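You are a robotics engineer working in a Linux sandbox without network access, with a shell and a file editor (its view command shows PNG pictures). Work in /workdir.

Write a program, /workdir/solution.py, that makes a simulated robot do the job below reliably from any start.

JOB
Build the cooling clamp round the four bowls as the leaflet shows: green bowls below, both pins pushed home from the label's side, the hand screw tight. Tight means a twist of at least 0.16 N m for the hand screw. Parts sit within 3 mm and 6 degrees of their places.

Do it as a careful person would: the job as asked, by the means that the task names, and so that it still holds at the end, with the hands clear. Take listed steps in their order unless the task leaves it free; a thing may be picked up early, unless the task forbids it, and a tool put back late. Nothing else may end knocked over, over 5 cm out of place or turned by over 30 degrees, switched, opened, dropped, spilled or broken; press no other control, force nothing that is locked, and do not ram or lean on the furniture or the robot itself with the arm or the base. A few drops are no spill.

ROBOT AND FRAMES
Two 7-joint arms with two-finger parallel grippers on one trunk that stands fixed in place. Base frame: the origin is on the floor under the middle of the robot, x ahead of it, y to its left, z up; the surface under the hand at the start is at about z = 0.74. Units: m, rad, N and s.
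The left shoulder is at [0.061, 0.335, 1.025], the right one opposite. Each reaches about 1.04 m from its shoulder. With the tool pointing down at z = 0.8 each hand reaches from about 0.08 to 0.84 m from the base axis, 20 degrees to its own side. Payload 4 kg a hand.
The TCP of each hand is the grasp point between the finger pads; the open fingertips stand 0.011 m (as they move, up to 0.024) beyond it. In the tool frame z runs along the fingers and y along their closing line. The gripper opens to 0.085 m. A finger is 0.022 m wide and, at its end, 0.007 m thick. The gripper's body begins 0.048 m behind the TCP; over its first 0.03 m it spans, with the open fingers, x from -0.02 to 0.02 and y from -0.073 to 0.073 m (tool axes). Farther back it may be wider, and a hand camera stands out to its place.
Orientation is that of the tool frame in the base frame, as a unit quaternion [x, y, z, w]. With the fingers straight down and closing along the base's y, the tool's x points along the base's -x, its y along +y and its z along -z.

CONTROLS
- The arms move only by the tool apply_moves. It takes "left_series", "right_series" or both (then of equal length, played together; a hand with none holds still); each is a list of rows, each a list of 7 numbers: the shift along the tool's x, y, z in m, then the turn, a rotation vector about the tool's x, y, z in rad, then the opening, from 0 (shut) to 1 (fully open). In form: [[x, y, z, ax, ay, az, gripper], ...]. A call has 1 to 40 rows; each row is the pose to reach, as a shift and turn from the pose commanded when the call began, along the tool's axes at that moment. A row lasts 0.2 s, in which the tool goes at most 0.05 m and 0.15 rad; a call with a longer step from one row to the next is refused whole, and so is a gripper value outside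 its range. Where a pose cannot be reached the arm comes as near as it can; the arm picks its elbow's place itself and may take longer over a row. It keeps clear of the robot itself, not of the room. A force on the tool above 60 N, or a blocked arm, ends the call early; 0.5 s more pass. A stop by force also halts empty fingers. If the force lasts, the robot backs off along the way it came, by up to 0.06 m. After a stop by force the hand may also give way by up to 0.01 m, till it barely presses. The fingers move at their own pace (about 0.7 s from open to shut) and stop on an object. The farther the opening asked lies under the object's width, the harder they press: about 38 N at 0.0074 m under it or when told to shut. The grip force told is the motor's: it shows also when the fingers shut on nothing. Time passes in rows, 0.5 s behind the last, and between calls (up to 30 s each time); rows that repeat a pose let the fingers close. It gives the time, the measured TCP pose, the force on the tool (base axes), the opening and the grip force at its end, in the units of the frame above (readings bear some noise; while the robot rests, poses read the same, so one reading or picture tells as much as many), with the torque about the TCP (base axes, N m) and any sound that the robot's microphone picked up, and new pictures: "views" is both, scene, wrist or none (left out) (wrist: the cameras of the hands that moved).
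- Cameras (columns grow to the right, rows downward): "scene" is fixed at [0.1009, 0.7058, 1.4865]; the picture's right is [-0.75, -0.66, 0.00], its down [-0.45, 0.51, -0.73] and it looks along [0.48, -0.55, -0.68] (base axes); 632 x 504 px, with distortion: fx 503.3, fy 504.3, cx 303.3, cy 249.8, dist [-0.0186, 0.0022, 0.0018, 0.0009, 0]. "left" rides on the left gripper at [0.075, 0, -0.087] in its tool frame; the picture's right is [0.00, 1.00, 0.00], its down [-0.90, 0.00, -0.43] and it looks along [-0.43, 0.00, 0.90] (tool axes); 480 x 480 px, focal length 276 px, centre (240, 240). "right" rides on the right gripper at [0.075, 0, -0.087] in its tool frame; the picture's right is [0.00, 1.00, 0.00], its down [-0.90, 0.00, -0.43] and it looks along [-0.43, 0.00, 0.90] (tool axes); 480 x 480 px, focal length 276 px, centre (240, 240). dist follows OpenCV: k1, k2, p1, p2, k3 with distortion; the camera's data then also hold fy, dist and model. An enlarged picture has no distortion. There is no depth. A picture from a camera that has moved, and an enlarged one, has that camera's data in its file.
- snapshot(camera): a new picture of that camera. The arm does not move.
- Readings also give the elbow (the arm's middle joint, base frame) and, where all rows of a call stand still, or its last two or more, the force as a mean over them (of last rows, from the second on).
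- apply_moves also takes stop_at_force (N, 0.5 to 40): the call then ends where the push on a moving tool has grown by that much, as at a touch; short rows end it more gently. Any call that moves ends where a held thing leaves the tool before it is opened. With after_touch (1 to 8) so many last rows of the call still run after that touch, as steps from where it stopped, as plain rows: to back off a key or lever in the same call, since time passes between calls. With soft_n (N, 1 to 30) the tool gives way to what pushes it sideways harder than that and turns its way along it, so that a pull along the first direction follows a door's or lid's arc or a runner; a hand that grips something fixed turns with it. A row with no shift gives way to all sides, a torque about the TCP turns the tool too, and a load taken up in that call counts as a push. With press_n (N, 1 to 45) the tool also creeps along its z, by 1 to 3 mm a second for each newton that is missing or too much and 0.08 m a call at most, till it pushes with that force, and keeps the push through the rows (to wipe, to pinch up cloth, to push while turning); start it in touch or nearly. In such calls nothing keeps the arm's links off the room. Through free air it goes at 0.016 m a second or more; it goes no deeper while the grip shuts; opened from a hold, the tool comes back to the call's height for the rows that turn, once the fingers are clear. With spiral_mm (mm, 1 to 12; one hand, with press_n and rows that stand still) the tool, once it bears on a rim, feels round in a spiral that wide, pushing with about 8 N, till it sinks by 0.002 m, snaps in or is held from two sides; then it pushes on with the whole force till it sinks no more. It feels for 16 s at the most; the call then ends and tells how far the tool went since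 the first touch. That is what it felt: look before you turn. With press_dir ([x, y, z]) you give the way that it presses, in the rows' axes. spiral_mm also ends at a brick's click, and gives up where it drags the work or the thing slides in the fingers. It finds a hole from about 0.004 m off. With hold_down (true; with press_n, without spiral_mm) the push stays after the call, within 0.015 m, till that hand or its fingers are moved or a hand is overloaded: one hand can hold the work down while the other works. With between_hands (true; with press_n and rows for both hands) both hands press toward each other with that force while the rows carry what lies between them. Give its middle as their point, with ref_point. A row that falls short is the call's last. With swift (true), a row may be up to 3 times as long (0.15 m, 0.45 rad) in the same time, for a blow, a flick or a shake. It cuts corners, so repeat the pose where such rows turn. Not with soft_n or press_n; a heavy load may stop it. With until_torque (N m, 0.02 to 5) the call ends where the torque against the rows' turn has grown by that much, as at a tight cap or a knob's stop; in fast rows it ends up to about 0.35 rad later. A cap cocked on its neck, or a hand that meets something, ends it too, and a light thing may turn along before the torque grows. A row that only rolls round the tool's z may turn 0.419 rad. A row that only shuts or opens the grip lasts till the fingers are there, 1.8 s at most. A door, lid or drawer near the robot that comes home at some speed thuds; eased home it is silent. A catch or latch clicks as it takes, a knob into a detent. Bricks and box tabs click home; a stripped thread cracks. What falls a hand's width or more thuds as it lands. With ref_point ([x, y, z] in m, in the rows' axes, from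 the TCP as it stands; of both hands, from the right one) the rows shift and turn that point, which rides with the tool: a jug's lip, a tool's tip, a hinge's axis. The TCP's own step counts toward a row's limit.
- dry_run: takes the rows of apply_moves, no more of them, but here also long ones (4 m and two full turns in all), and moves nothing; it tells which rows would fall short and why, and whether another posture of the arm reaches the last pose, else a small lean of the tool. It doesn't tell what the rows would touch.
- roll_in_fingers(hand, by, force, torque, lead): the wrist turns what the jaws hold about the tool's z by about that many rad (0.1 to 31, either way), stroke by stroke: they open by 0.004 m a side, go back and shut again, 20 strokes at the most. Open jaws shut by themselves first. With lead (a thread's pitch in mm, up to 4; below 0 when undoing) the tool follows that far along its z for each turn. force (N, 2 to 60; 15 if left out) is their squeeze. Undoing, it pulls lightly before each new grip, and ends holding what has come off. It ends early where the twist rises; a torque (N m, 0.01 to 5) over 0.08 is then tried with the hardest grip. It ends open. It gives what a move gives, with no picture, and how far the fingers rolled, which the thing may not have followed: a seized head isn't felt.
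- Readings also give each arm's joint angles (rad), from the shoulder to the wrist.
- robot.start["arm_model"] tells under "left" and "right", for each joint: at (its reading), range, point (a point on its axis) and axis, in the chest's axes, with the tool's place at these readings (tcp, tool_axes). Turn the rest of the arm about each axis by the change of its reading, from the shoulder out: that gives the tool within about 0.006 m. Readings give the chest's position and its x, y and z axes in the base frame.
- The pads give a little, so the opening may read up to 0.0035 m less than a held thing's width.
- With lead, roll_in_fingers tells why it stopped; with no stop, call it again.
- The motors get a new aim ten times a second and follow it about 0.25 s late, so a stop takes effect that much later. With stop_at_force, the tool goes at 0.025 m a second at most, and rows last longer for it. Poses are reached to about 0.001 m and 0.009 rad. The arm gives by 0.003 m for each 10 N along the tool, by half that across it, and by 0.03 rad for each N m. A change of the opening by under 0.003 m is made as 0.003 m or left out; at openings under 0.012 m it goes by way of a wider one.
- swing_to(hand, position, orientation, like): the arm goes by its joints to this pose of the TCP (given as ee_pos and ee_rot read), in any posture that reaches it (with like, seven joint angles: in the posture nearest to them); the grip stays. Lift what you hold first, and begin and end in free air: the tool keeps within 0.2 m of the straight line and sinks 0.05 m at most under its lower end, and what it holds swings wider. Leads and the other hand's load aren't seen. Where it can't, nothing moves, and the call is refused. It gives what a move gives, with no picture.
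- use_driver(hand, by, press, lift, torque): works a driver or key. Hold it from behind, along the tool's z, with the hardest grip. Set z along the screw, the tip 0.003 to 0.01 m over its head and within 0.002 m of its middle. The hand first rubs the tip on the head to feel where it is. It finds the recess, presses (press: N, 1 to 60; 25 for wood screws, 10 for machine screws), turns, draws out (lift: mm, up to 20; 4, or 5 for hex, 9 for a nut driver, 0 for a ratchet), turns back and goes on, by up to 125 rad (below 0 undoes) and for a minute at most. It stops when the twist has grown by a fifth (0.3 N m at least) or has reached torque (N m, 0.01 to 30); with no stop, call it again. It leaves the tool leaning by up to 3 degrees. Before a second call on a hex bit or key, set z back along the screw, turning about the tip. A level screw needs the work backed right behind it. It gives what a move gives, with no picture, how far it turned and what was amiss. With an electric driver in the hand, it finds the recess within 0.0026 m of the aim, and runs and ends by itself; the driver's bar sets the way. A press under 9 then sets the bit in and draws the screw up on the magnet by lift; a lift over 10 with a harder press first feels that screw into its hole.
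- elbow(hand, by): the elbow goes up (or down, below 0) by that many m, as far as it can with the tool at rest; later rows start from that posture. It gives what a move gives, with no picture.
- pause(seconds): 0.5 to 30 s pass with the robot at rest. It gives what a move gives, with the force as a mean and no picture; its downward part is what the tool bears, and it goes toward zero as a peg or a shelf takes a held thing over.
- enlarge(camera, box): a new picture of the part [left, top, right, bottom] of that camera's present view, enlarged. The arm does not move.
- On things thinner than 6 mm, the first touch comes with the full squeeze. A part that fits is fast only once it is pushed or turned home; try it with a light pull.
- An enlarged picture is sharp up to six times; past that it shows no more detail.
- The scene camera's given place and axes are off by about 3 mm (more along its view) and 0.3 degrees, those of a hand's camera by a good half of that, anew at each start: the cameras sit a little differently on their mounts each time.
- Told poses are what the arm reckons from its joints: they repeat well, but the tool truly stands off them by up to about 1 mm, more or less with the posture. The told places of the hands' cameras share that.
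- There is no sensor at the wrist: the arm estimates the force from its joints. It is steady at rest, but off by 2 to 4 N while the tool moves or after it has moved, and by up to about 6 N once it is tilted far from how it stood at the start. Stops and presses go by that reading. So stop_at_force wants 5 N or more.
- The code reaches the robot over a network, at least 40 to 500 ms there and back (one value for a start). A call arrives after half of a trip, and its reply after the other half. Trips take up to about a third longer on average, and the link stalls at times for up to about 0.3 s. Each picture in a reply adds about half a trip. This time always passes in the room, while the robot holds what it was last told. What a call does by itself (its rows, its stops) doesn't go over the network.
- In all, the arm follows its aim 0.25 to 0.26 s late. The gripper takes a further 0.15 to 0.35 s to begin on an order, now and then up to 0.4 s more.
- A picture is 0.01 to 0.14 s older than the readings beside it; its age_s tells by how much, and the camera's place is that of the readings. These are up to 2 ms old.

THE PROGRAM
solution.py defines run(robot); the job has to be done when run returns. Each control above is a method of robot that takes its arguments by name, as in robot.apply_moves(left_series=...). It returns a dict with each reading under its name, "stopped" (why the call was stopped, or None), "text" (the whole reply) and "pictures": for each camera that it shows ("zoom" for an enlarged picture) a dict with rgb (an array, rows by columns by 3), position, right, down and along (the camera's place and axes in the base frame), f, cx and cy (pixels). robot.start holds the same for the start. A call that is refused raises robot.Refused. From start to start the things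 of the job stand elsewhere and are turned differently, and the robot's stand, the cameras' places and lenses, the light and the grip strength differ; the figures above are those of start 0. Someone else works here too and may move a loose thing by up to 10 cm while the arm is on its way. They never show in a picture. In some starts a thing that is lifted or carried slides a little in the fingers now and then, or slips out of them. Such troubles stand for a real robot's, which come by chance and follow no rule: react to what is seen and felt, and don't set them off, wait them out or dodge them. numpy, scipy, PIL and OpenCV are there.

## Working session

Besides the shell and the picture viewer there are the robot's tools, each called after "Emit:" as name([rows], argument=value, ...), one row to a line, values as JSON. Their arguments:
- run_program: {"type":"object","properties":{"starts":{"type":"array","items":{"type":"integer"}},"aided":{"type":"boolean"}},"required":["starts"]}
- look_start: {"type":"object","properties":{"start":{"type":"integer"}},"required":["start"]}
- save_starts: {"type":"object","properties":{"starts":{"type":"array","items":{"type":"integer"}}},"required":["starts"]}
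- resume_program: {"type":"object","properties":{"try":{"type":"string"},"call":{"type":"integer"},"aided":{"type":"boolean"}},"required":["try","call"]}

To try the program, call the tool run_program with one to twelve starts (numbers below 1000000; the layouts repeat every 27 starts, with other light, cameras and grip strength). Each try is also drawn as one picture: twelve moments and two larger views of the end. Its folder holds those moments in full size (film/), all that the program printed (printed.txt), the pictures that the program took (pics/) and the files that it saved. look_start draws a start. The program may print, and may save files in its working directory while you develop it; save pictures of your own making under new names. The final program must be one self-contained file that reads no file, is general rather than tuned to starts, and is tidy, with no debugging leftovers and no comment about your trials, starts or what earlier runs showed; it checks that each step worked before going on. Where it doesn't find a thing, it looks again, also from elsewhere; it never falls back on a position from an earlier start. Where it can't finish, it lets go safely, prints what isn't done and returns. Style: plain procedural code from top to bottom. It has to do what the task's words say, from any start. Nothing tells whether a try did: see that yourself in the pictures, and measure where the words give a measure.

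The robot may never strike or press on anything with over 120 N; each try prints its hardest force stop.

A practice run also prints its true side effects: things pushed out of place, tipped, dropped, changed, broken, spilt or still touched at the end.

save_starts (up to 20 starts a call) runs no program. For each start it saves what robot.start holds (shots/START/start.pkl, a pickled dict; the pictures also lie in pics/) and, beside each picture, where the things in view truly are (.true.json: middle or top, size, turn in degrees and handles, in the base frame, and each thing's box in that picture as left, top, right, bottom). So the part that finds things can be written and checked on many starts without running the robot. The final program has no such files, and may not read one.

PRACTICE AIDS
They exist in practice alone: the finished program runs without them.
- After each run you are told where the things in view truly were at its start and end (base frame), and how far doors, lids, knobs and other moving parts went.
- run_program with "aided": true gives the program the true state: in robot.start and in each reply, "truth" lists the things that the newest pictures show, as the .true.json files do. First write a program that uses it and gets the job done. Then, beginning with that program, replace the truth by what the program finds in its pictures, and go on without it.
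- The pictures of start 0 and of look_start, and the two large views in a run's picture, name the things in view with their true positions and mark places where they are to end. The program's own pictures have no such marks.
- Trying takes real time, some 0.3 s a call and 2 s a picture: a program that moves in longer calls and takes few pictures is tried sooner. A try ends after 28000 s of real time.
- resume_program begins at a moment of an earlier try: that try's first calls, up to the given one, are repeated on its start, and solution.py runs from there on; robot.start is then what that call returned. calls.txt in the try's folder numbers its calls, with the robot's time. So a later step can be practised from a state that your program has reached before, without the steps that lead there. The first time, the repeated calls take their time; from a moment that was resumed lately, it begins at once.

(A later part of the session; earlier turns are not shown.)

```bash
cd /workdir; cat > dev/lg.sh <<'E'
#!/bin/bash
# lg.sh run from to : compact log between call numbers
d=$(ls -d /workdir/runs/$(printf %03d $1)_*); awk -v a=${2:-0} -v b=${3:-9999} '$1+0>=a && $1+0<=b || !/^ *[0-9]+ /' $d/log.txt | sed -E 's/^ *([0-9]+) +[0-9.]+ +/\1 /; s/glide<//; s/<(do_step|run|start_up|put_[a-z]+)//g; s/fit_base<//; s/ tilt 0.0//; s/ 0.0deg//; s/\.0\b//g' | cut -c1-${4:-190}
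E
chmod +x dev/lg.sh; dev/lg.sh 16 22 62; echo ...; dev/lg.sh 16 110 217 | grep -v "take_stock" | grep -E "fit|==|!!|PRINT|END|lower|dry"
```

```text
23 fit rod measure<confirm<search<fetch v [18] sup 0.93 moved [-0.3 0.3 0.2] err [-1.8 0.7 0.9] truth [735 -145 789] y-90 t0
25 R travel<fetch 22 [730.4 -100.2 930.7] yaw -0 F [-0.9 0.6 -0.8] gap 31.9/0 
27 R travel<fetch 6 [740.3 -144 902] yaw 0 F [-1.1 1.1 -0.4] gap 31.9/0 
28 fit rod measure<fetch v [20] sup 0.78 moved [1.2 0.3 -0.4] err [-0.6 1 0.5] truth [735 -145 789] y-90 t0
28 fit rod measure<fetch v [19, 20] sup 0.85 moved [-0 -0 0.4] err [-0.6 1 0.8] truth [735 -145 789] y-90 t0
29 R fetch 4 [721.6 -144.1 858.3] yaw 0 F [-1.2 2.1 -0.8] gap 31.9/0 
30 R settle<fetch 2 [722.8 -144.1 850] yaw 0 F [-1.3 2.6 -0.8] gap 31.9/0 
31 R settle<fetch 2 [723.6 -143.9 850.8] yaw -0 F [-0.8 0.7 -1] gap 31.9/0 
32 R fetch 10 [733.9 -143.6 819.6] yaw -0 F [-2.7 0.5 -0.6] gap 31.9/0 
33 R set_gap<fetch 4 [734.4 -143.9 820.4] yaw -0 F [-2.2 0.5 -0.1] gap 10.1/38 
34 R fetch 7 [734.2 -143.9 860.1] yaw -0 F [-1.7 1.9 -2.7] gap 10.1/38 
36 R travel<hover 11 [598.5 -21.3 866.5] yaw 10 F [-0.8 1.3 -2.6] gap 10.1/38 
38 fit rod measure_load<hover<insert v [22] sup 0.93 moved [1.2 -0.1 0.4] 0.5deg tilt 0.3 err [0.5 0.2 0.3] truth [599 -22 836] y-79 t1
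38 fit rod measure_load<hover<insert v [22] sup 0.98 moved [3.9 0.3 -3] 2.4deg tilt 2.3 err [1.9 0.4 -3.1] truth [599 -22 836] y-79 t1
38 fit rod measure_load<hover<insert v [22] sup 0.98 moved [4.1 0.4 -3.3] 1.9deg tilt 1.8 err [2.4 0.6 -3.4] truth [599 -22 836] y-79 t1
38 fit base update_base<hover<insert v [21] sup 0.91 moved [-1.9 1 0.6] 0.2deg err [-0.6 0.8 1.2] truth [545 30 815] y-90 t0
39 R settle<insert 2 [594.9 -19.8 859.9] yaw 10 F [0.6 0.3 -1.7] gap 10.1/38 
40 fit rod measure_load<insert v [23] sup 0.98 moved [0 0.2 0.1] 0.1deg tilt 0.4 err [0.7 1 0.8] truth [595 -21 829] y-79 t0
40 fit rod measure_load<insert v [23] sup 0.95 moved [-2.6 -0.4 -3.1] 2.6deg tilt 2.7 err [-0.4 0.9 -2.4] truth [595 -21 829] y-79 t0
40 fit rod measure_load<insert v [23] sup 0.95 moved [-1.8 -0.3 -4.6] 4.8deg tilt 4.9 err [1.9 1.3 -4] truth [595 -21 829] y-79 t0
41 fit base update_base<insert v [24] sup 0.90 moved [-0.2 0.1 0.2] err [-0.8 0.9 1.4] truth [545 30 815] y-90 t0
42 R settle<insert 2 [595.4 -20.9 858.7] yaw 10 F [-1.1 2.9 -1.2] gap 10.1/38 
43 R settle<insert 2 [594.8 -20 858.7] yaw 10 F [-0.7 2.4 -1.7] gap 10.1/38 
44 R lower<insert 16 [595.2 -20.2 830.3] yaw 10 F [1.2 0.9 0.7] gap 10.1/38 
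45 R set_gap<let_go 4 [594.5 -20.3 828.9] yaw 10 F [-0.2 1.2 -0.1] gap 24.4/0 
46 R let_go 5 [594.4 -20.3 859.3] yaw 10 F [-0.6 1.2 -1.2] gap 24.4/0 
48 R inspect 2 [594.3 -20.3 883.9] yaw 10 F [-2.1 -0.2 -1.5] gap 24.4/0 
49 R travel<inspect 6 [547.2 -33.9 936.1] yaw 15 F [-0.9 0.6 -1] gap 85.1/0 
50 fit base update_base<inspect v [25] sup 0.99 moved [0.3 -0.3 -0.3] 0.1deg err [-0.5 0.6 1.1] truth [545 30 815] y-90 t0
51 fit rod inspect v [26] sup 1.00 moved [-0.2 0.1 -0.2] 0.2deg tilt 0.2 err [-0.4 0.1 1.4] truth [596 -21 799] y-79 t0
51 ===== result rod 1 True
51 ===== rod 2
52 R travel<go_to_lookout 23 [595 -239.3 1052.5] yaw -90 F [-1.4 1.7 -0.9] gap 85.1/0 
54 fit rod measure<confirm<search<fetch v [28] sup 0.89 moved [-0.1 0.1 0.2] err [-1.7 0.6 0.9] truth [735 -200 789] y-90 t0
56 R travel<fetch 22 [729.9 -244.4 929.9] yaw 0 F [-1.4 2.6 0] gap 32.5/0 
58 R travel<fetch 6 [741.3 -199.7 902] yaw -0 F [-2.7 3.9 0.3] gap 32.5/0 
59 fit rod measure<fetch v [30] sup 0.72 moved [1.3 0.2 -0.4] err [-0.4 0.8 0.6] truth [735 -200 789] y-90 t0
59 fit rod measure<fetch v [29, 30] sup 0.82 moved [-0.3 0.1 0.6] err [-0.7 0.9 1.1] truth [735 -200 789] y-90 t0
60 R fetch 4 [720.6 -198.5 858] yaw -0 F [-2.4 1.2 0.7] gap 32.5/0 
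61 R settle<fetch 2 [723.4 -199.2 850.3] yaw 0 F [-1.6 2.8 -1.2] gap 32.5/0 
62 R fetch 9 [734.2 -199.4 820.6] yaw 0 F [-1.3 1.6 -2.1] gap 32.5/0 
...
112 fit base update_base<inspect v [45] sup 0.99 moved [0.3 -0.1 -0.2] 0.1deg err [-0.4 0.6 0.8] truth [545 30 815] y-90 t0
113 fit rod inspect v [46] sup 1.00 moved [-0.4 0.1 -0] 0.3deg tilt 0.3 err [-0.6 0.2 1.2] truth [493 82 799] y-90 t0
113 ===== result rod 3 True
113 ===== rod 4
116 fit rod measure<confirm<search<fetch v [48] sup 0.91 moved [-0.1 -0.1 0.1] err [-1.6 0.4 0.9] truth [735 -310 789] y-90 t0
121 fit rod measure<fetch v [50] sup 0.67 moved [1.7 0.4 -0.4] err [0.1 0.8 0.5] truth [735 -310 789] y-90 t0
121 fit rod measure<fetch v [49, 50] sup 0.69 moved [0 -0 -0.3] err [0.1 0.8 0.3] truth [735 -310 789] y-90 t0
121 PRINT rod 4: the rod is no longer where it was
124 fit rod measure<confirm<search<fetch v [52] sup 0.91 moved [0.2 -0.1 0.1] err [-1.4 0.3 1] truth [735 -310 789] y-90 t0
129 fit rod measure<fetch v [54] sup 0.70 moved [1 0.6 -0.5] err [-0.4 0.9 0.5] truth [735 -310 789] y-90 t0
129 fit rod measure<fetch v [53, 54] sup 0.73 moved [0.2 0 -0.3] err [-0.2 1 0.1] truth [735 -310 789] y-90 t0
139 fit rod measure_load<hover<insert v [56] sup 1.00 moved [1.2 0 1] 0.4deg tilt 0.3 err [-0.2 1 0.7] truth [494 -22 836] y-90 t0
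139 fit rod measure_load<hover<insert v [56] sup 0.92 moved [3 0.1 -1.2] 2.9deg tilt 2.8 err [-0 1 -1.6] truth [494 -22 836] y-90 t0
139 fit rod measure_load<hover<insert v [56] sup 0.95 moved [4 0.1 -2.2] 5.8deg tilt 5.7 err [-1 1 -2.8] truth [494 -22 836] y-90 t0
139 fit base update_base<hover<insert v [55] sup 0.99 moved [0.2 0.3 0.4] err [-0.2 0.9 1.1] truth [545 30 815] y-90 t0
141 fit rod measure_load<insert v [57] sup 1.00 moved [-0.2 -0.1 0.1] 0.2deg tilt 0.5 err [0.2 0.6 0.4] truth [493 -21 829] y-90 t0
141 fit rod measure_load<insert v [57] sup 1.00 moved [1.8 -0.1 -2.4] 2.3deg tilt 2.2 err [0.6 0.5 -2.2] truth [493 -21 829] y-90 t0
141 fit rod measure_load<insert v [57] sup 1.00 moved [3.4 -0.2 -4.6] 0.1deg tilt 0.2 err [3.7 0.3 -4.4] truth [493 -21 829] y-90 t0
142 fit base update_base<insert v [58] sup 0.99 moved [-0 -0 -0.2] err [-0.3 0.9 1] truth [545 30 815] y-90 t0
145 R lower<insert 17 [492.6 -20.5 829.1] yaw -0 F [0.1 1.7 2.9] gap 10.1/38 
151 fit base update_base<inspect v [59] sup 0.99 moved [0.5 -0.5 -0.2] 0.1deg err [0.2 0.4 0.7] truth [545 30 815] y-90 t0
152 fit rod inspect v [60] sup 0.97 moved [-0.4 0.2 -0.2] 0.5deg tilt 0.5 err [-0.1 0.2 1] truth [493 -21 799] y-90 t0
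152 ===== result rod 4 True
152 ===== bowl 1
156 fit green bowl measure<confirm<search<fetch v [62] sup 0.99 moved [0.5 0.4 -0] 1.1deg tilt 0.8 err [-2.5 0.5 -0.7] truth [486 250 769] y102 t0
161 fit green bowl measure<fetch v [64] sup 0.94 moved [-0.4 -2.2 -1.1] 1.3deg tilt 0.7 err [-2.8 -1.3 -1.8] truth [486 250 769] y102 t0
161 fit green bowl measure<fetch v [63, 64] sup 1.00 moved [0.2 -0.1 1.1] 1.5deg tilt 1.7 err [-2.2 -1.3 -0.7] truth [486 250 769] y102 t0
171 fit green bowl measure_load<hover v [66] sup 0.80 moved [-0.3 0.6 -0.1] 1.4deg tilt 1.4 err [0.3 0.2 -1] truth [544 31 865] y54 t2
171 fit green bowl measure_load<hover v [66] sup 0.98 moved [-2.9 0.3 0.4] 1.0deg tilt 1 err [-2.2 -0.1 -0.5] truth [544 31 865] y54 t2
171 fit green bowl measure_load<hover v [66] sup 0.98 moved [-3.2 0.2 0.6] 1.1deg tilt 1.1 err [-2.5 -0.2 -0.4] truth [544 31 865] y54 t2
171 fit base update_base<hover v [65] sup 0.93 moved [-3 -0.8 -0.9] 0.3deg err [-2.8 -0.4 -0.2] truth [545 30 815] y-90 t0
174 fit green bowl measure_load v [67] sup 0.90 moved [-0.2 -0.5 -0.1] 0.9deg tilt 0.8 err [-3.3 0 0.1] truth [545 30 835] y54 t1
174 fit green bowl measure_load v [67] sup 0.90 moved [-0.6 -0.8 0.2] 1.0deg tilt 0.9 err [-3.7 -0.3 0.4] truth [545 30 835] y54 t1
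174 fit green bowl measure_load v [67] sup 0.94 moved [-0.7 -0.8 0.1] 0.9deg tilt 0.8 err [-3.8 -0.3 0.3] truth [545 30 835] y54 t1
177 L lower 27 [484.6 19.5 799.6] yaw 100 F [1.3 -0.8 -2.6] gap 7.3/38 
183 fit base update_base<inspect v [68] sup 0.87 moved [0.4 1 -0.3] err [-2.3 0.6 -0.5] truth [545 30 815] y-90 t0
184 fit green bowl inspect v [69] sup 0.92 moved [1.3 0 -0.3] 2.1deg tilt 2.1 err [-2.4 0.2 -0.5] truth [546 30 779] y53 t0
184 ===== result bowl 1 True
184 ===== bowl 2
187 fit green bowl measure<confirm<search<fetch v [71] sup 0.92 moved [0.7 0.8 -0.3] 1.1deg tilt 1.4 err [-2.1 1.5 0.5] truth [733 433 769] y-118 t0
192 fit green bowl measure<fetch v [73] sup 1.00 moved [0.5 0.2 -1.8] 1.6deg tilt 0.8 err [-1.6 1.3 -1.3] truth [733 433 769] y-118 t0
192 fit green bowl measure<fetch v [72, 73] sup 1.00 moved [0.1 0.1 0] 0.7deg tilt 1 err [-1.4 1.5 -1.3] truth [733 433 769] y-118 t0
192 PRINT bowl 2: the green bowl is no longer where it was
195 fit green bowl measure<confirm<search<fetch v [75] sup 0.92 moved [0.3 0.2 -0.2] 0.1deg tilt 1.5 err [-1.8 1.7 0.3] truth [733 433 769] y-118 t0
200 fit green bowl measure<fetch v [77] sup 1.00 moved [0 0 -1.6] 1.7deg tilt 0.8 err [-1.8 1.3 -1.4] truth [733 433 769] y-118 t0
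200 fit green bowl measure<fetch v [76, 77] sup 1.00 moved [0.6 -0.1 -0.2] 0.5deg tilt 1.1 err [-1.1 1.2 -1.6] truth [733 433 769] y-118 t0
200 PRINT bowl 2: the green bowl is no longer where it was
203 fit green bowl measure<confirm<search<fetch v [79] sup 0.92 moved [-0.1 0.1 0.1] 0.1deg tilt 1.6 err [-1.8 1.8 0.4] truth [733 433 769] y-118 t0
208 fit green bowl measure<fetch v [81] sup 1.00 moved [0.2 -0.4 -1.7] 1.8deg tilt 0.8 err [-1.7 1 -1.3] truth [733 433 769] y-118 t0
208 fit green bowl measure<fetch v [80, 81] sup 1.00 moved [0.3 -0 0.1] 0.5deg tilt 1.2 err [-1.3 1 -1.2] truth [733 433 769] y-118 t0
208 PRINT bowl 2: the green bowl is no longer where it was
211 fit green bowl measure<confirm<search<fetch v [83] sup 0.92 moved [-0.1 -0 -0.3] tilt 1.5 err [-1.9 1.8 0.1] truth [733 433 769] y-118 t0
216 fit green bowl measure<fetch v [85] sup 1.00 moved [0.3 -0.2 -1.3] 1.7deg tilt 0.8 err [-1.6 1.1 -1.2] truth [733 433 769] y-118 t0
216 fit green bowl measure<fetch v [84, 85] sup 0.00 moved [0 0 0] tilt 0.8 err [-1.6 1.1 -1.2] truth [733 433 769] y-118 t0
216 PRINT bowl 2: the green bowl is no longer where it was
216 ===== result bowl 2 False
216 PRINT not done: bowl 2
217 END real 515 cpu 12 views 86
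```

```bash
cd /workdir; wc -l dev/src/*.py dev/*.py dev/*.sh; cat dev/src/a_core.py dev/src/b_models.py
```

```text
  253 dev/src/a_core.py
  124 dev/src/b_models.py
   63 dev/src/c_find.py
  241 dev/src/d_motion.py
  168 dev/src/e_stock.py
  433 dev/src/f_steps.py
   69 dev/debug.py
   15 dev/ed.py
   63 dev/ex_head.py
   19 dev/geo.py
   78 dev/lib.py
   14 dev/show.py
   25 dev/views.py
    2 dev/build.sh
    3 dev/lg.sh
 1570 total
"""Builds the cooling clamp: rods, bowls, former, yoke, pins and hand screw, in the leaflet's order."""

import cv2
import numpy as np
from scipy.spatial.transform import Rotation

X, Y, Z = np.eye(3)

# What the program knows about the robot and the room at the moment.
state = {}


# ---------------------------------------------------------------- geometry

def unit(vector):
    return vector / np.linalg.norm(vector, axis=-1, keepdims=True)


def turn(axis, degrees):
    return Rotation.from_rotvec(np.radians(degrees) * np.asarray(axis, float)).as_matrix()


def heading(degrees):
    return np.array([np.cos(np.radians(degrees)), np.sin(np.radians(degrees)), 0.0])


def bearing(vector):
    return np.degrees(np.arctan2(vector[1], vector[0]))


def wrapped(angle, period=360.0):
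    return (angle + period / 2) % period - period / 2


def flat(vector):
    return np.hypot(vector[0], vector[1])


def frame(position, axes=None):
    pose = np.eye(4)
    pose[:3, 3] = position
    if axes is not None:
        pose[:3, :3] = axes
    return pose


def carry(pose, points):
    return np.asarray(points, float) @ pose[:3, :3].T + pose[:3, 3]


def tilt(pose):
    return np.degrees(np.arccos(np.clip(pose[2, 2], -1, 1)))


# ---------------------------------------------------------------- pictures

def colours(rgb):
    """Brightness, red over green and blue over green, all as logarithms."""
    logs = np.log(np.asarray(rgb, np.float32) + 8)
    return np.dstack([logs.mean(2), logs[..., 0] - logs[..., 1], logs[..., 2] - logs[..., 1]])


def grey_level(rgb):
    """The colour of the plain grey table top, which serves as the white balance."""
    colour = colours(cv2.blur(rgb, (5, 5)))[:260].reshape(-1, 3)
    grey = colour[(np.abs(colour[:, 1]) < 0.12) & (np.abs(colour[:, 2] + 0.06) < 0.15) & (colour[:, 0] > 4.2)]
    return np.median(grey, axis=0) if len(grey) > 500 else np.array([4.9, -0.02, -0.07])


def make_view(picture, grey, shift):
    """A picture ready for measuring. "cover" holds the height of whatever is known to block each pixel."""
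    return {"colour": colours(picture["rgb"]) - grey.astype(np.float32),
            "cover": np.zeros(picture["rgb"].shape[:2], np.float32),
            "eye": np.array(picture["position"]) + shift,
            "axes": unit(np.array([picture["right"], picture["down"], picture["along"]], float)),
            "f": picture["f"], "centre": np.array([picture["cx"], picture["cy"]]) - 0.5}


def project(view, points):
    local = (np.asarray(points) - view["eye"]) @ view["axes"].T
    return view["centre"] + view["f"] * local[..., :2] / np.maximum(local[..., 2:], 0.01)


def sample(image, pixels):
    pixels = np.asarray(pixels, np.float32)
    grid = pixels.reshape(-1, pixels.shape[-2], 2)
    values = cv2.remap(image, grid[..., 0], grid[..., 1], cv2.INTER_LINEAR, borderMode=cv2.BORDER_REPLICATE)
    return values.reshape(pixels.shape[:-1] + image.shape[2:])


def nearest(image, pixels):
    column, row = np.moveaxis(np.rint(pixels).astype(int), -1, 0)
    return image[row.clip(0, image.shape[0] - 1), column.clip(0, image.shape[1] - 1)]


def visible(view, points, pixels):
    inside = np.all((pixels > 3) & (pixels < np.array(view["cover"].shape[::-1]) - 4), axis=-1)
    return inside & (nearest(view["cover"], pixels) < points[..., 2] + 0.002)


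def paint(image, pixels, value):
    hull = cv2.convexHull(np.rint(pixels).clip(-20000, 20000).astype(np.int32))
    np.maximum(image, cv2.fillConvexPoly(np.zeros_like(image), hull, float(value)), out=image)


def behind(view, solids):
    """The view with the pixels that these solids block marked as covered."""
    cover = view["cover"].copy()
    for points in solids:
        ahead = (points - view["eye"]) @ view["axes"][2] > 0.02
        if ahead.sum() > 2:
            paint(cover, project(view, points[ahead]), points[:, 2].max())
    return {**view, "cover": cover}


# ---------------------------------------------------------------- fitting outlines to pictures
# An outline is an array with one row for each point on an edge: the point, the edge's direction, and
# the mix of colours that is stronger on the edge's left than on its right (zero for any contrast).

ANY, DARK, BLACK = (0, 0, 0), (-0.7, 0, 0), (-0.6, -0.5, 0.4)
BLUE, RED, GREEN, YELLOW = (0, -0.7, 0.7), (0, 1, 0), (0, -0.8, -0.3), (0, 0, -0.8)
PALE, PALE_ON_BLUE, BRASS_ON_RED = (0.3, -0.7, 0.7), (0.4, 0.6, 0), (0.2, -0.6, -0.6)


def edge(start, end, mix, count):
    start, end = np.asarray(start, float), np.asarray(end, float)
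    points = start + np.linspace(0.08, 0.92, count)[:, None] * (end - start)
    return np.hstack([points, np.tile([*unit(end - start), *mix], (count, 1))])


def loop(points, mix):
    """A closed curve that runs anticlockwise as seen from above."""
    directions = unit(np.roll(points, -1, 0) - np.roll(points, 1, 0))
    return np.hstack([points, directions, np.tile(mix, (len(points), 1))])


def circle(centre, radius, mix, count):
    angles = np.arange(count) * 2 * np.pi / count
    return loop(centre + np.reshape(radius, (-1, 1)) * np.c_[np.cos(angles), np.sin(angles), 0 * angles], mix)


def rectangle(centre, half_x, half_y, mix, step):
    c = np.add(centre, np.array([[1, -1, 0], [1, 1, 0], [-1, 1, 0], [-1, -1, 0]]) * [half_x, half_y, 0])
    return np.vstack([edge(c[i - 1], c[i], mix, 2 + int(flat(c[i] - c[i - 1]) / step)) for i in range(4)])


def prism_ends(eye, section, bottom, top):
    """The stretches of an upright prism's two end faces that bound it as the eye sees it."""
    front = np.sum((eye - section[:, :3]) * np.cross(section[:, 3:6], Z), axis=1) > 0
    ends = []
    for height, face_shows in ((top, eye[2] > top), (bottom, eye[2] < bottom)):
        rows = section[front != face_shows].copy()
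        rows[:, 2] = height
        rows[:, 3:6] *= 1 if eye[2] > height else -1
        ends.append(rows)
    return np.vstack(ends)


def cylinder_sides(eye, radius, bottom, top, mix, count):
    """The two sides of a cylinder round the z axis as the eye sees them."""
    toward = unit(eye * [1, 1, 0] + 1e-9)
    sine = min(radius / (flat(eye) + 1e-9), 0.99)
    right = radius * (sine * toward + np.sqrt(1 - sine ** 2) * np.cross(Z, toward))
    left = 2 * radius * sine * toward - right
    return np.vstack([edge(bottom * Z + right, top * Z + right, mix, count),
                      edge(top * Z + left, bottom * Z + left, mix, count)])


def edge_profiles(view, pixels, normals, mixes, reach):
    """For each point of an outline, the contrast at the steps of a line across it."""
    step = max(reach / 16, 0.5)
    colour = cv2.GaussianBlur(view["colour"], (0, 0), max(0.7, 0.7 * step))
    steps = np.arange(-18, 19) * step
    along = normals[:, ::-1] * [1, -1] * max(step, 1.0)
    across = pixels[:, None] + steps[:, None] * normals[:, None]
    lines = np.mean([sample(colour, across + k * along[:, None]) for k in (-2, -1, 0, 1, 2)], axis=0)
    drop = lines[:, :-4] + lines[:, 1:-3] - lines[:, 3:-1] - lines[:, 4:]
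    contrast = np.where(mixes.any(1)[:, None], np.einsum("ntc,nc->nt", drop, mixes).clip(0),
                        np.linalg.norm(drop * [0.7, 1, 1], axis=2))
    return contrast / 2, step


def nudged(pose, moves):
    """The pose after a shift (first three numbers) and a turn about its origin (last three)."""
    return frame(pose[:3, 3] + moves[:3], Rotation.from_rotvec(moves[3:]).as_matrix() @ pose[:3, :3])


def freedoms(shifts, turns=()):
    """The ways in which a pose may be wrong: shifts in m and turns in degrees, each as a vector."""
    return np.array([[*s, 0, 0, 0] for s in shifts] + [[0, 0, 0, *np.radians(t)] for t in turns])


def edge_evidence(views, outline, pose, ways, spread):
    """Contrast profiles across the outline, and how many steps each way of moving shifts each point."""
    profiles, slopes, sizes = [], [], []
    for view in views:
        rows = outline(carry(np.linalg.inv(pose), view["eye"]))
        points = carry(pose, rows[:, :3])
        pixels = project(view, points)
        seen = visible(view, points, pixels)
        if seen.sum() < 4:
            continue
        rows, points, pixels = rows[seen], points[seen], pixels[seen]
        directions = unit(project(view, points + 1e-4 * rows[:, 3:6] @ pose[:3, :3].T) - pixels)
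        normals = directions[:, ::-1] * [-1, 1]
        moved = [project(view, carry(nudged(pose, 0.01 * way), rows[:, :3])) for way in ways]
        slope = np.einsum("wnc,nc->nw", 100 * (moved - pixels), normals)
        reach = np.clip(1.3 * np.percentile(np.linalg.norm(slope * spread, axis=1), 85), 5, 120)
        contrast, step = edge_profiles(view, pixels, normals, rows[:, 6:], reach)
        profiles.append(contrast)
        slopes.append(slope / step)
        sizes.append(step * np.linalg.norm(points - view["eye"], axis=1) / view["f"])
    if sum(map(len, profiles)) < 12:
        return None
    return np.vstack(profiles), np.vstack(slopes), np.concatenate(sizes)


def fit(views, outline, pose, ways, faint=0.06, slack=0.0006):
    """Moves a part's outline onto the edges in the views.

    Gives the pose, and the share of the outline in sight that lies within `slack` of an edge
    with more than the contrast `faint`.
    """
    dice = np.random.default_rng(0)
    total = np.zeros(len(ways))
    support = 0.0
    for spread in (1.0, 0.4, 0.15, 0.0, 0.0):
        evidence = edge_evidence(views, outline, pose, ways, spread)
        if evidence is None:
            return pose, 0.0
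        contrast, slopes, sizes = evidence
        rows = np.arange(len(contrast))
        move = np.zeros(len(ways))
        if spread:
            merit = np.pad(contrast / (contrast + 0.5 * contrast.max(1, keepdims=True) + 2 * faint), ((0, 0), (1, 1)))
            for width in spread * np.array([0.6, 0.3, 0.12, 0.05]):
                trials = move + np.vstack([np.zeros(len(ways)), dice.normal(0, width, (700, len(ways)))])
                places = np.clip(np.rint(trials @ slopes.T + 17), 0, 34).astype(int)
                move = trials[np.argmax(merit[rows, places].mean(1) - 0.01 * ((total + trials) ** 2).sum(1))]
        else:
            peak = np.argmax(contrast * np.exp(-0.5 * ((np.arange(33) - 16) / 4.0) ** 2), axis=1).clip(1, 31)
            before, top, after = (contrast[rows, peak + k] for k in (-1, 0, 1))
            offsets = peak - 16 + (0.5 * (after - before) / np.maximum(2 * top - before - after, 1e-6)).clip(-1, 1)
            clear = (top > faint) * top / (top + 2 * faint)
            allowed = np.maximum(2.5, slack / sizes)
            for _ in range(6):
                misses = offsets - slopes @ move
                weighted = slopes.T * clear * np.clip(1 - (misses / (1.5 * allowed)) ** 2, 0, 1) ** 2 / allowed ** 2
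                move = np.linalg.solve(weighted @ slopes + np.eye(len(ways)), weighted @ offsets - total)
            support = np.mean((top > faint) & (np.abs(misses) < allowed))
        pose = nudged(pose, move @ ways)
        total += move
    return pose, support


# ---------------------------------------------------------------- outlines of the parts

SOCKETS = np.array([[1, -1, 0], [1, 1, 0], [-1, 1, 0], [-1, -1, 0]]) * 0.0515
POSTS = np.array([[0, -0.102, 0], [0, 0.102, 0]])


def pads_outline(eye):
    """The open finger pads in the tool's frame."""
    edges = []
    for side in (1, -1):
        shape = [((0.011, 0.0490, 0.0076), (0.011, 0.0435, 0.0076)),
                 ((0.007, 0.0423, 0.0098), (-0.007, 0.0423, 0.0098)),
                 ((-0.011, 0.0429, 0.006), (-0.011, 0.0429, -0.022)),
                 ((0.011, 0.0442, 0.007), (0.011, 0.0442, -0.025)),
                 ((0.011, 0.0494, 0.007), (0.011, 0.0494, -0.025)),
                 ((0.011, 0.0495, -0.0265), (0.011, 0.0445, -0.0265))]
        edges += [edge(np.multiply(a, (1, side, 1)), np.multiply(b, (1, side, 1)), ANY, 10) for a, b in shape]
    return np.vstack(edges)


def base_outline(eye):
    """Origin: the middle of the plate's top. The label is on the side of -x."""
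    edges = [prism_ends(eye, rectangle(0 * Z, 0.0716, 0.1215, BLUE, 0.007), -0.010, -0.0006),
             rectangle((-0.0609, 0, -0.0003), 0.0072, 0.0351, PALE_ON_BLUE, 0.007)]
    edges += [circle(socket + 0.0228 * Z, 0.005, DARK, 10) for socket in SOCKETS]
    edges += [rectangle(post + 0.1155 * Z, 0.0078, 0.0078, ANY, 0.0045) for post in POSTS]
    return np.vstack(edges)


def rod_outline(eye):
    """Origin: the middle of the lower end."""
    return np.vstack([cylinder_sides(eye, 0.005, 0.001, 0.074, ANY, 16),
                      prism_ends(eye, circle(0 * Z, 0.0047, ANY, 24), 0.0004, 0.0746)])


def standing_rod_outline(eye):
    """A rod in its holder."""
    return np.vstack([cylinder_sides(eye, 0.005, 0.03, 0.074, ANY, 5), circle(0.0745 * Z, 0.0048, PALE, 20),
                      circle(0.0247 * Z, 0.013, ANY, 16)])


def green_outline(eye):
    """Origin: the middle of the rim."""
    return circle(0 * Z, 0.0656, GREEN, 72)


def gold_outline(eye):
    return circle(0 * Z, 0.0656, YELLOW, 72)


def former_outline(eye):
    """Origin: the middle of the knob's top."""
    return np.vstack([circle(-0.027 * Z, 0.0516, ANY, 56), circle(0 * Z, 0.0167, ANY, 24)])


def yoke_outline(eye):
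    """Origin: the middle of the top face, with y along the bar."""
    edges = [prism_ends(eye, rectangle(0 * Z, 0.0159, 0.1196, RED, 0.0065), -0.0138, -0.0003),
             circle(0 * Z, 0.0112, BRASS_ON_RED, 20)]
    return np.vstack(edges + [rectangle(post, 0.0087, 0.0087, ANY, 0.005) for post in POSTS])


def pin_outline(eye):
    """Origin: where the shaft leaves the head. The tip is on the side of -z."""
    return np.vstack([prism_ends(eye, circle(0 * Z, 0.0062, YELLOW, 20), 0.0002, 0.0168),
                      cylinder_sides(eye, 0.0064, 0, 0.016, YELLOW, 6),
                      cylinder_sides(eye, 0.003, -0.045, -0.004, ANY, 10),
                      prism_ends(eye, circle(0 * Z, 0.0011, ANY, 10), -0.0499, -0.049)[5:]])


def screw_outline(eye):
    """Origin: the middle of the knob's top, with a lobe along x."""
    lobes = 0.0185 + 0.00136 * np.cos(np.arange(72) * np.pi / 6)
    return prism_ends(eye, circle(0 * Z, lobes, BLACK, 72), -0.0123, -0.0013)


# ---------------------------------------------------------------- the room that the parts take up

def drum(radius, bottom, top, centre=0 * Z, top_radius=None):
    return np.vstack([circle(centre + bottom * Z, radius, ANY, 16),
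                      circle(centre + top * Z, top_radius or radius, ANY, 16)])[:, :3]


def block(low, high):
    return np.array(np.meshgrid(*zip(low, high))).reshape(3, -1).T


BOWL_SOLID = [drum(0.039, -0.033, 0.001, top_radius=0.068)]
SOLIDS = {
    "base": [block((-0.072, -0.122, -0.01), (0.072, 0.122, 0))]
            + [block(post - (0.012, 0.012, 0), post + (0.012, 0.012, 0.082)) for post in POSTS]
            + [block(post + (-0.008, -0.008, 0.082), post + (0.008, 0.008, 0.116)) for post in POSTS]
            + [drum(0.011, 0, 0.024, socket) for socket in SOCKETS],
    "rod": [drum(0.0055, 0, 0.075)],
    "green bowl": BOWL_SOLID,
    "gold bowl": BOWL_SOLID,
    "former": [drum(0.036, -0.056, -0.027, top_radius=0.053), drum(0.0185, -0.027, 0)],
    "yoke": [block((-0.016, y, -0.014), (0.016, y + 0.04, 0)) for y in np.arange(-0.12, 0.1, 0.04)],
    "pin": [drum(0.007, 0, 0.018), drum(0.0035, -0.05, 0)],
    "screw": [drum(0.02, -0.014, 0), drum(0.0045, -0.042, -0.014)],
}


def solids_of(kind, pose):
    return [carry(pose, points) for points in SOLIDS[kind]]


def fingertip(gap):
    """How far the fingertips stand beyond the TCP."""
    return 0.0235 - 0.0125 * (gap / 0.085) ** 1.7


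def finger_solids(gap):
    """The fingers and the palm in the tool's frame."""
    inner, tip = gap / 2, fingertip(gap)
    pad = block((-0.0115, inner, tip - 0.038), (0.0115, inner + 0.0075, tip))
    back = np.vstack([block((-0.008, inner + 0.005, tip - 0.014), (0.008, inner + 0.014, tip - 0.008)),
                      block((-0.014, inner, tip - 0.052), (0.014, inner + 0.022, tip - 0.036))])
    links = np.vstack([block((-0.02, inner, tip - 0.05), (0.02, inner + 0.033, tip - 0.047)),
                       block((-0.02, 0.005, -0.075), (0.02, 0.064 + 0.11 * gap, -0.06))])
    palm = block((-0.02, -0.03, -0.075), (0.02, 0.03, -0.048))
    return [part * [1, side, 1] for part in (pad, back, links) for side in (1, -1)] + [palm]
```

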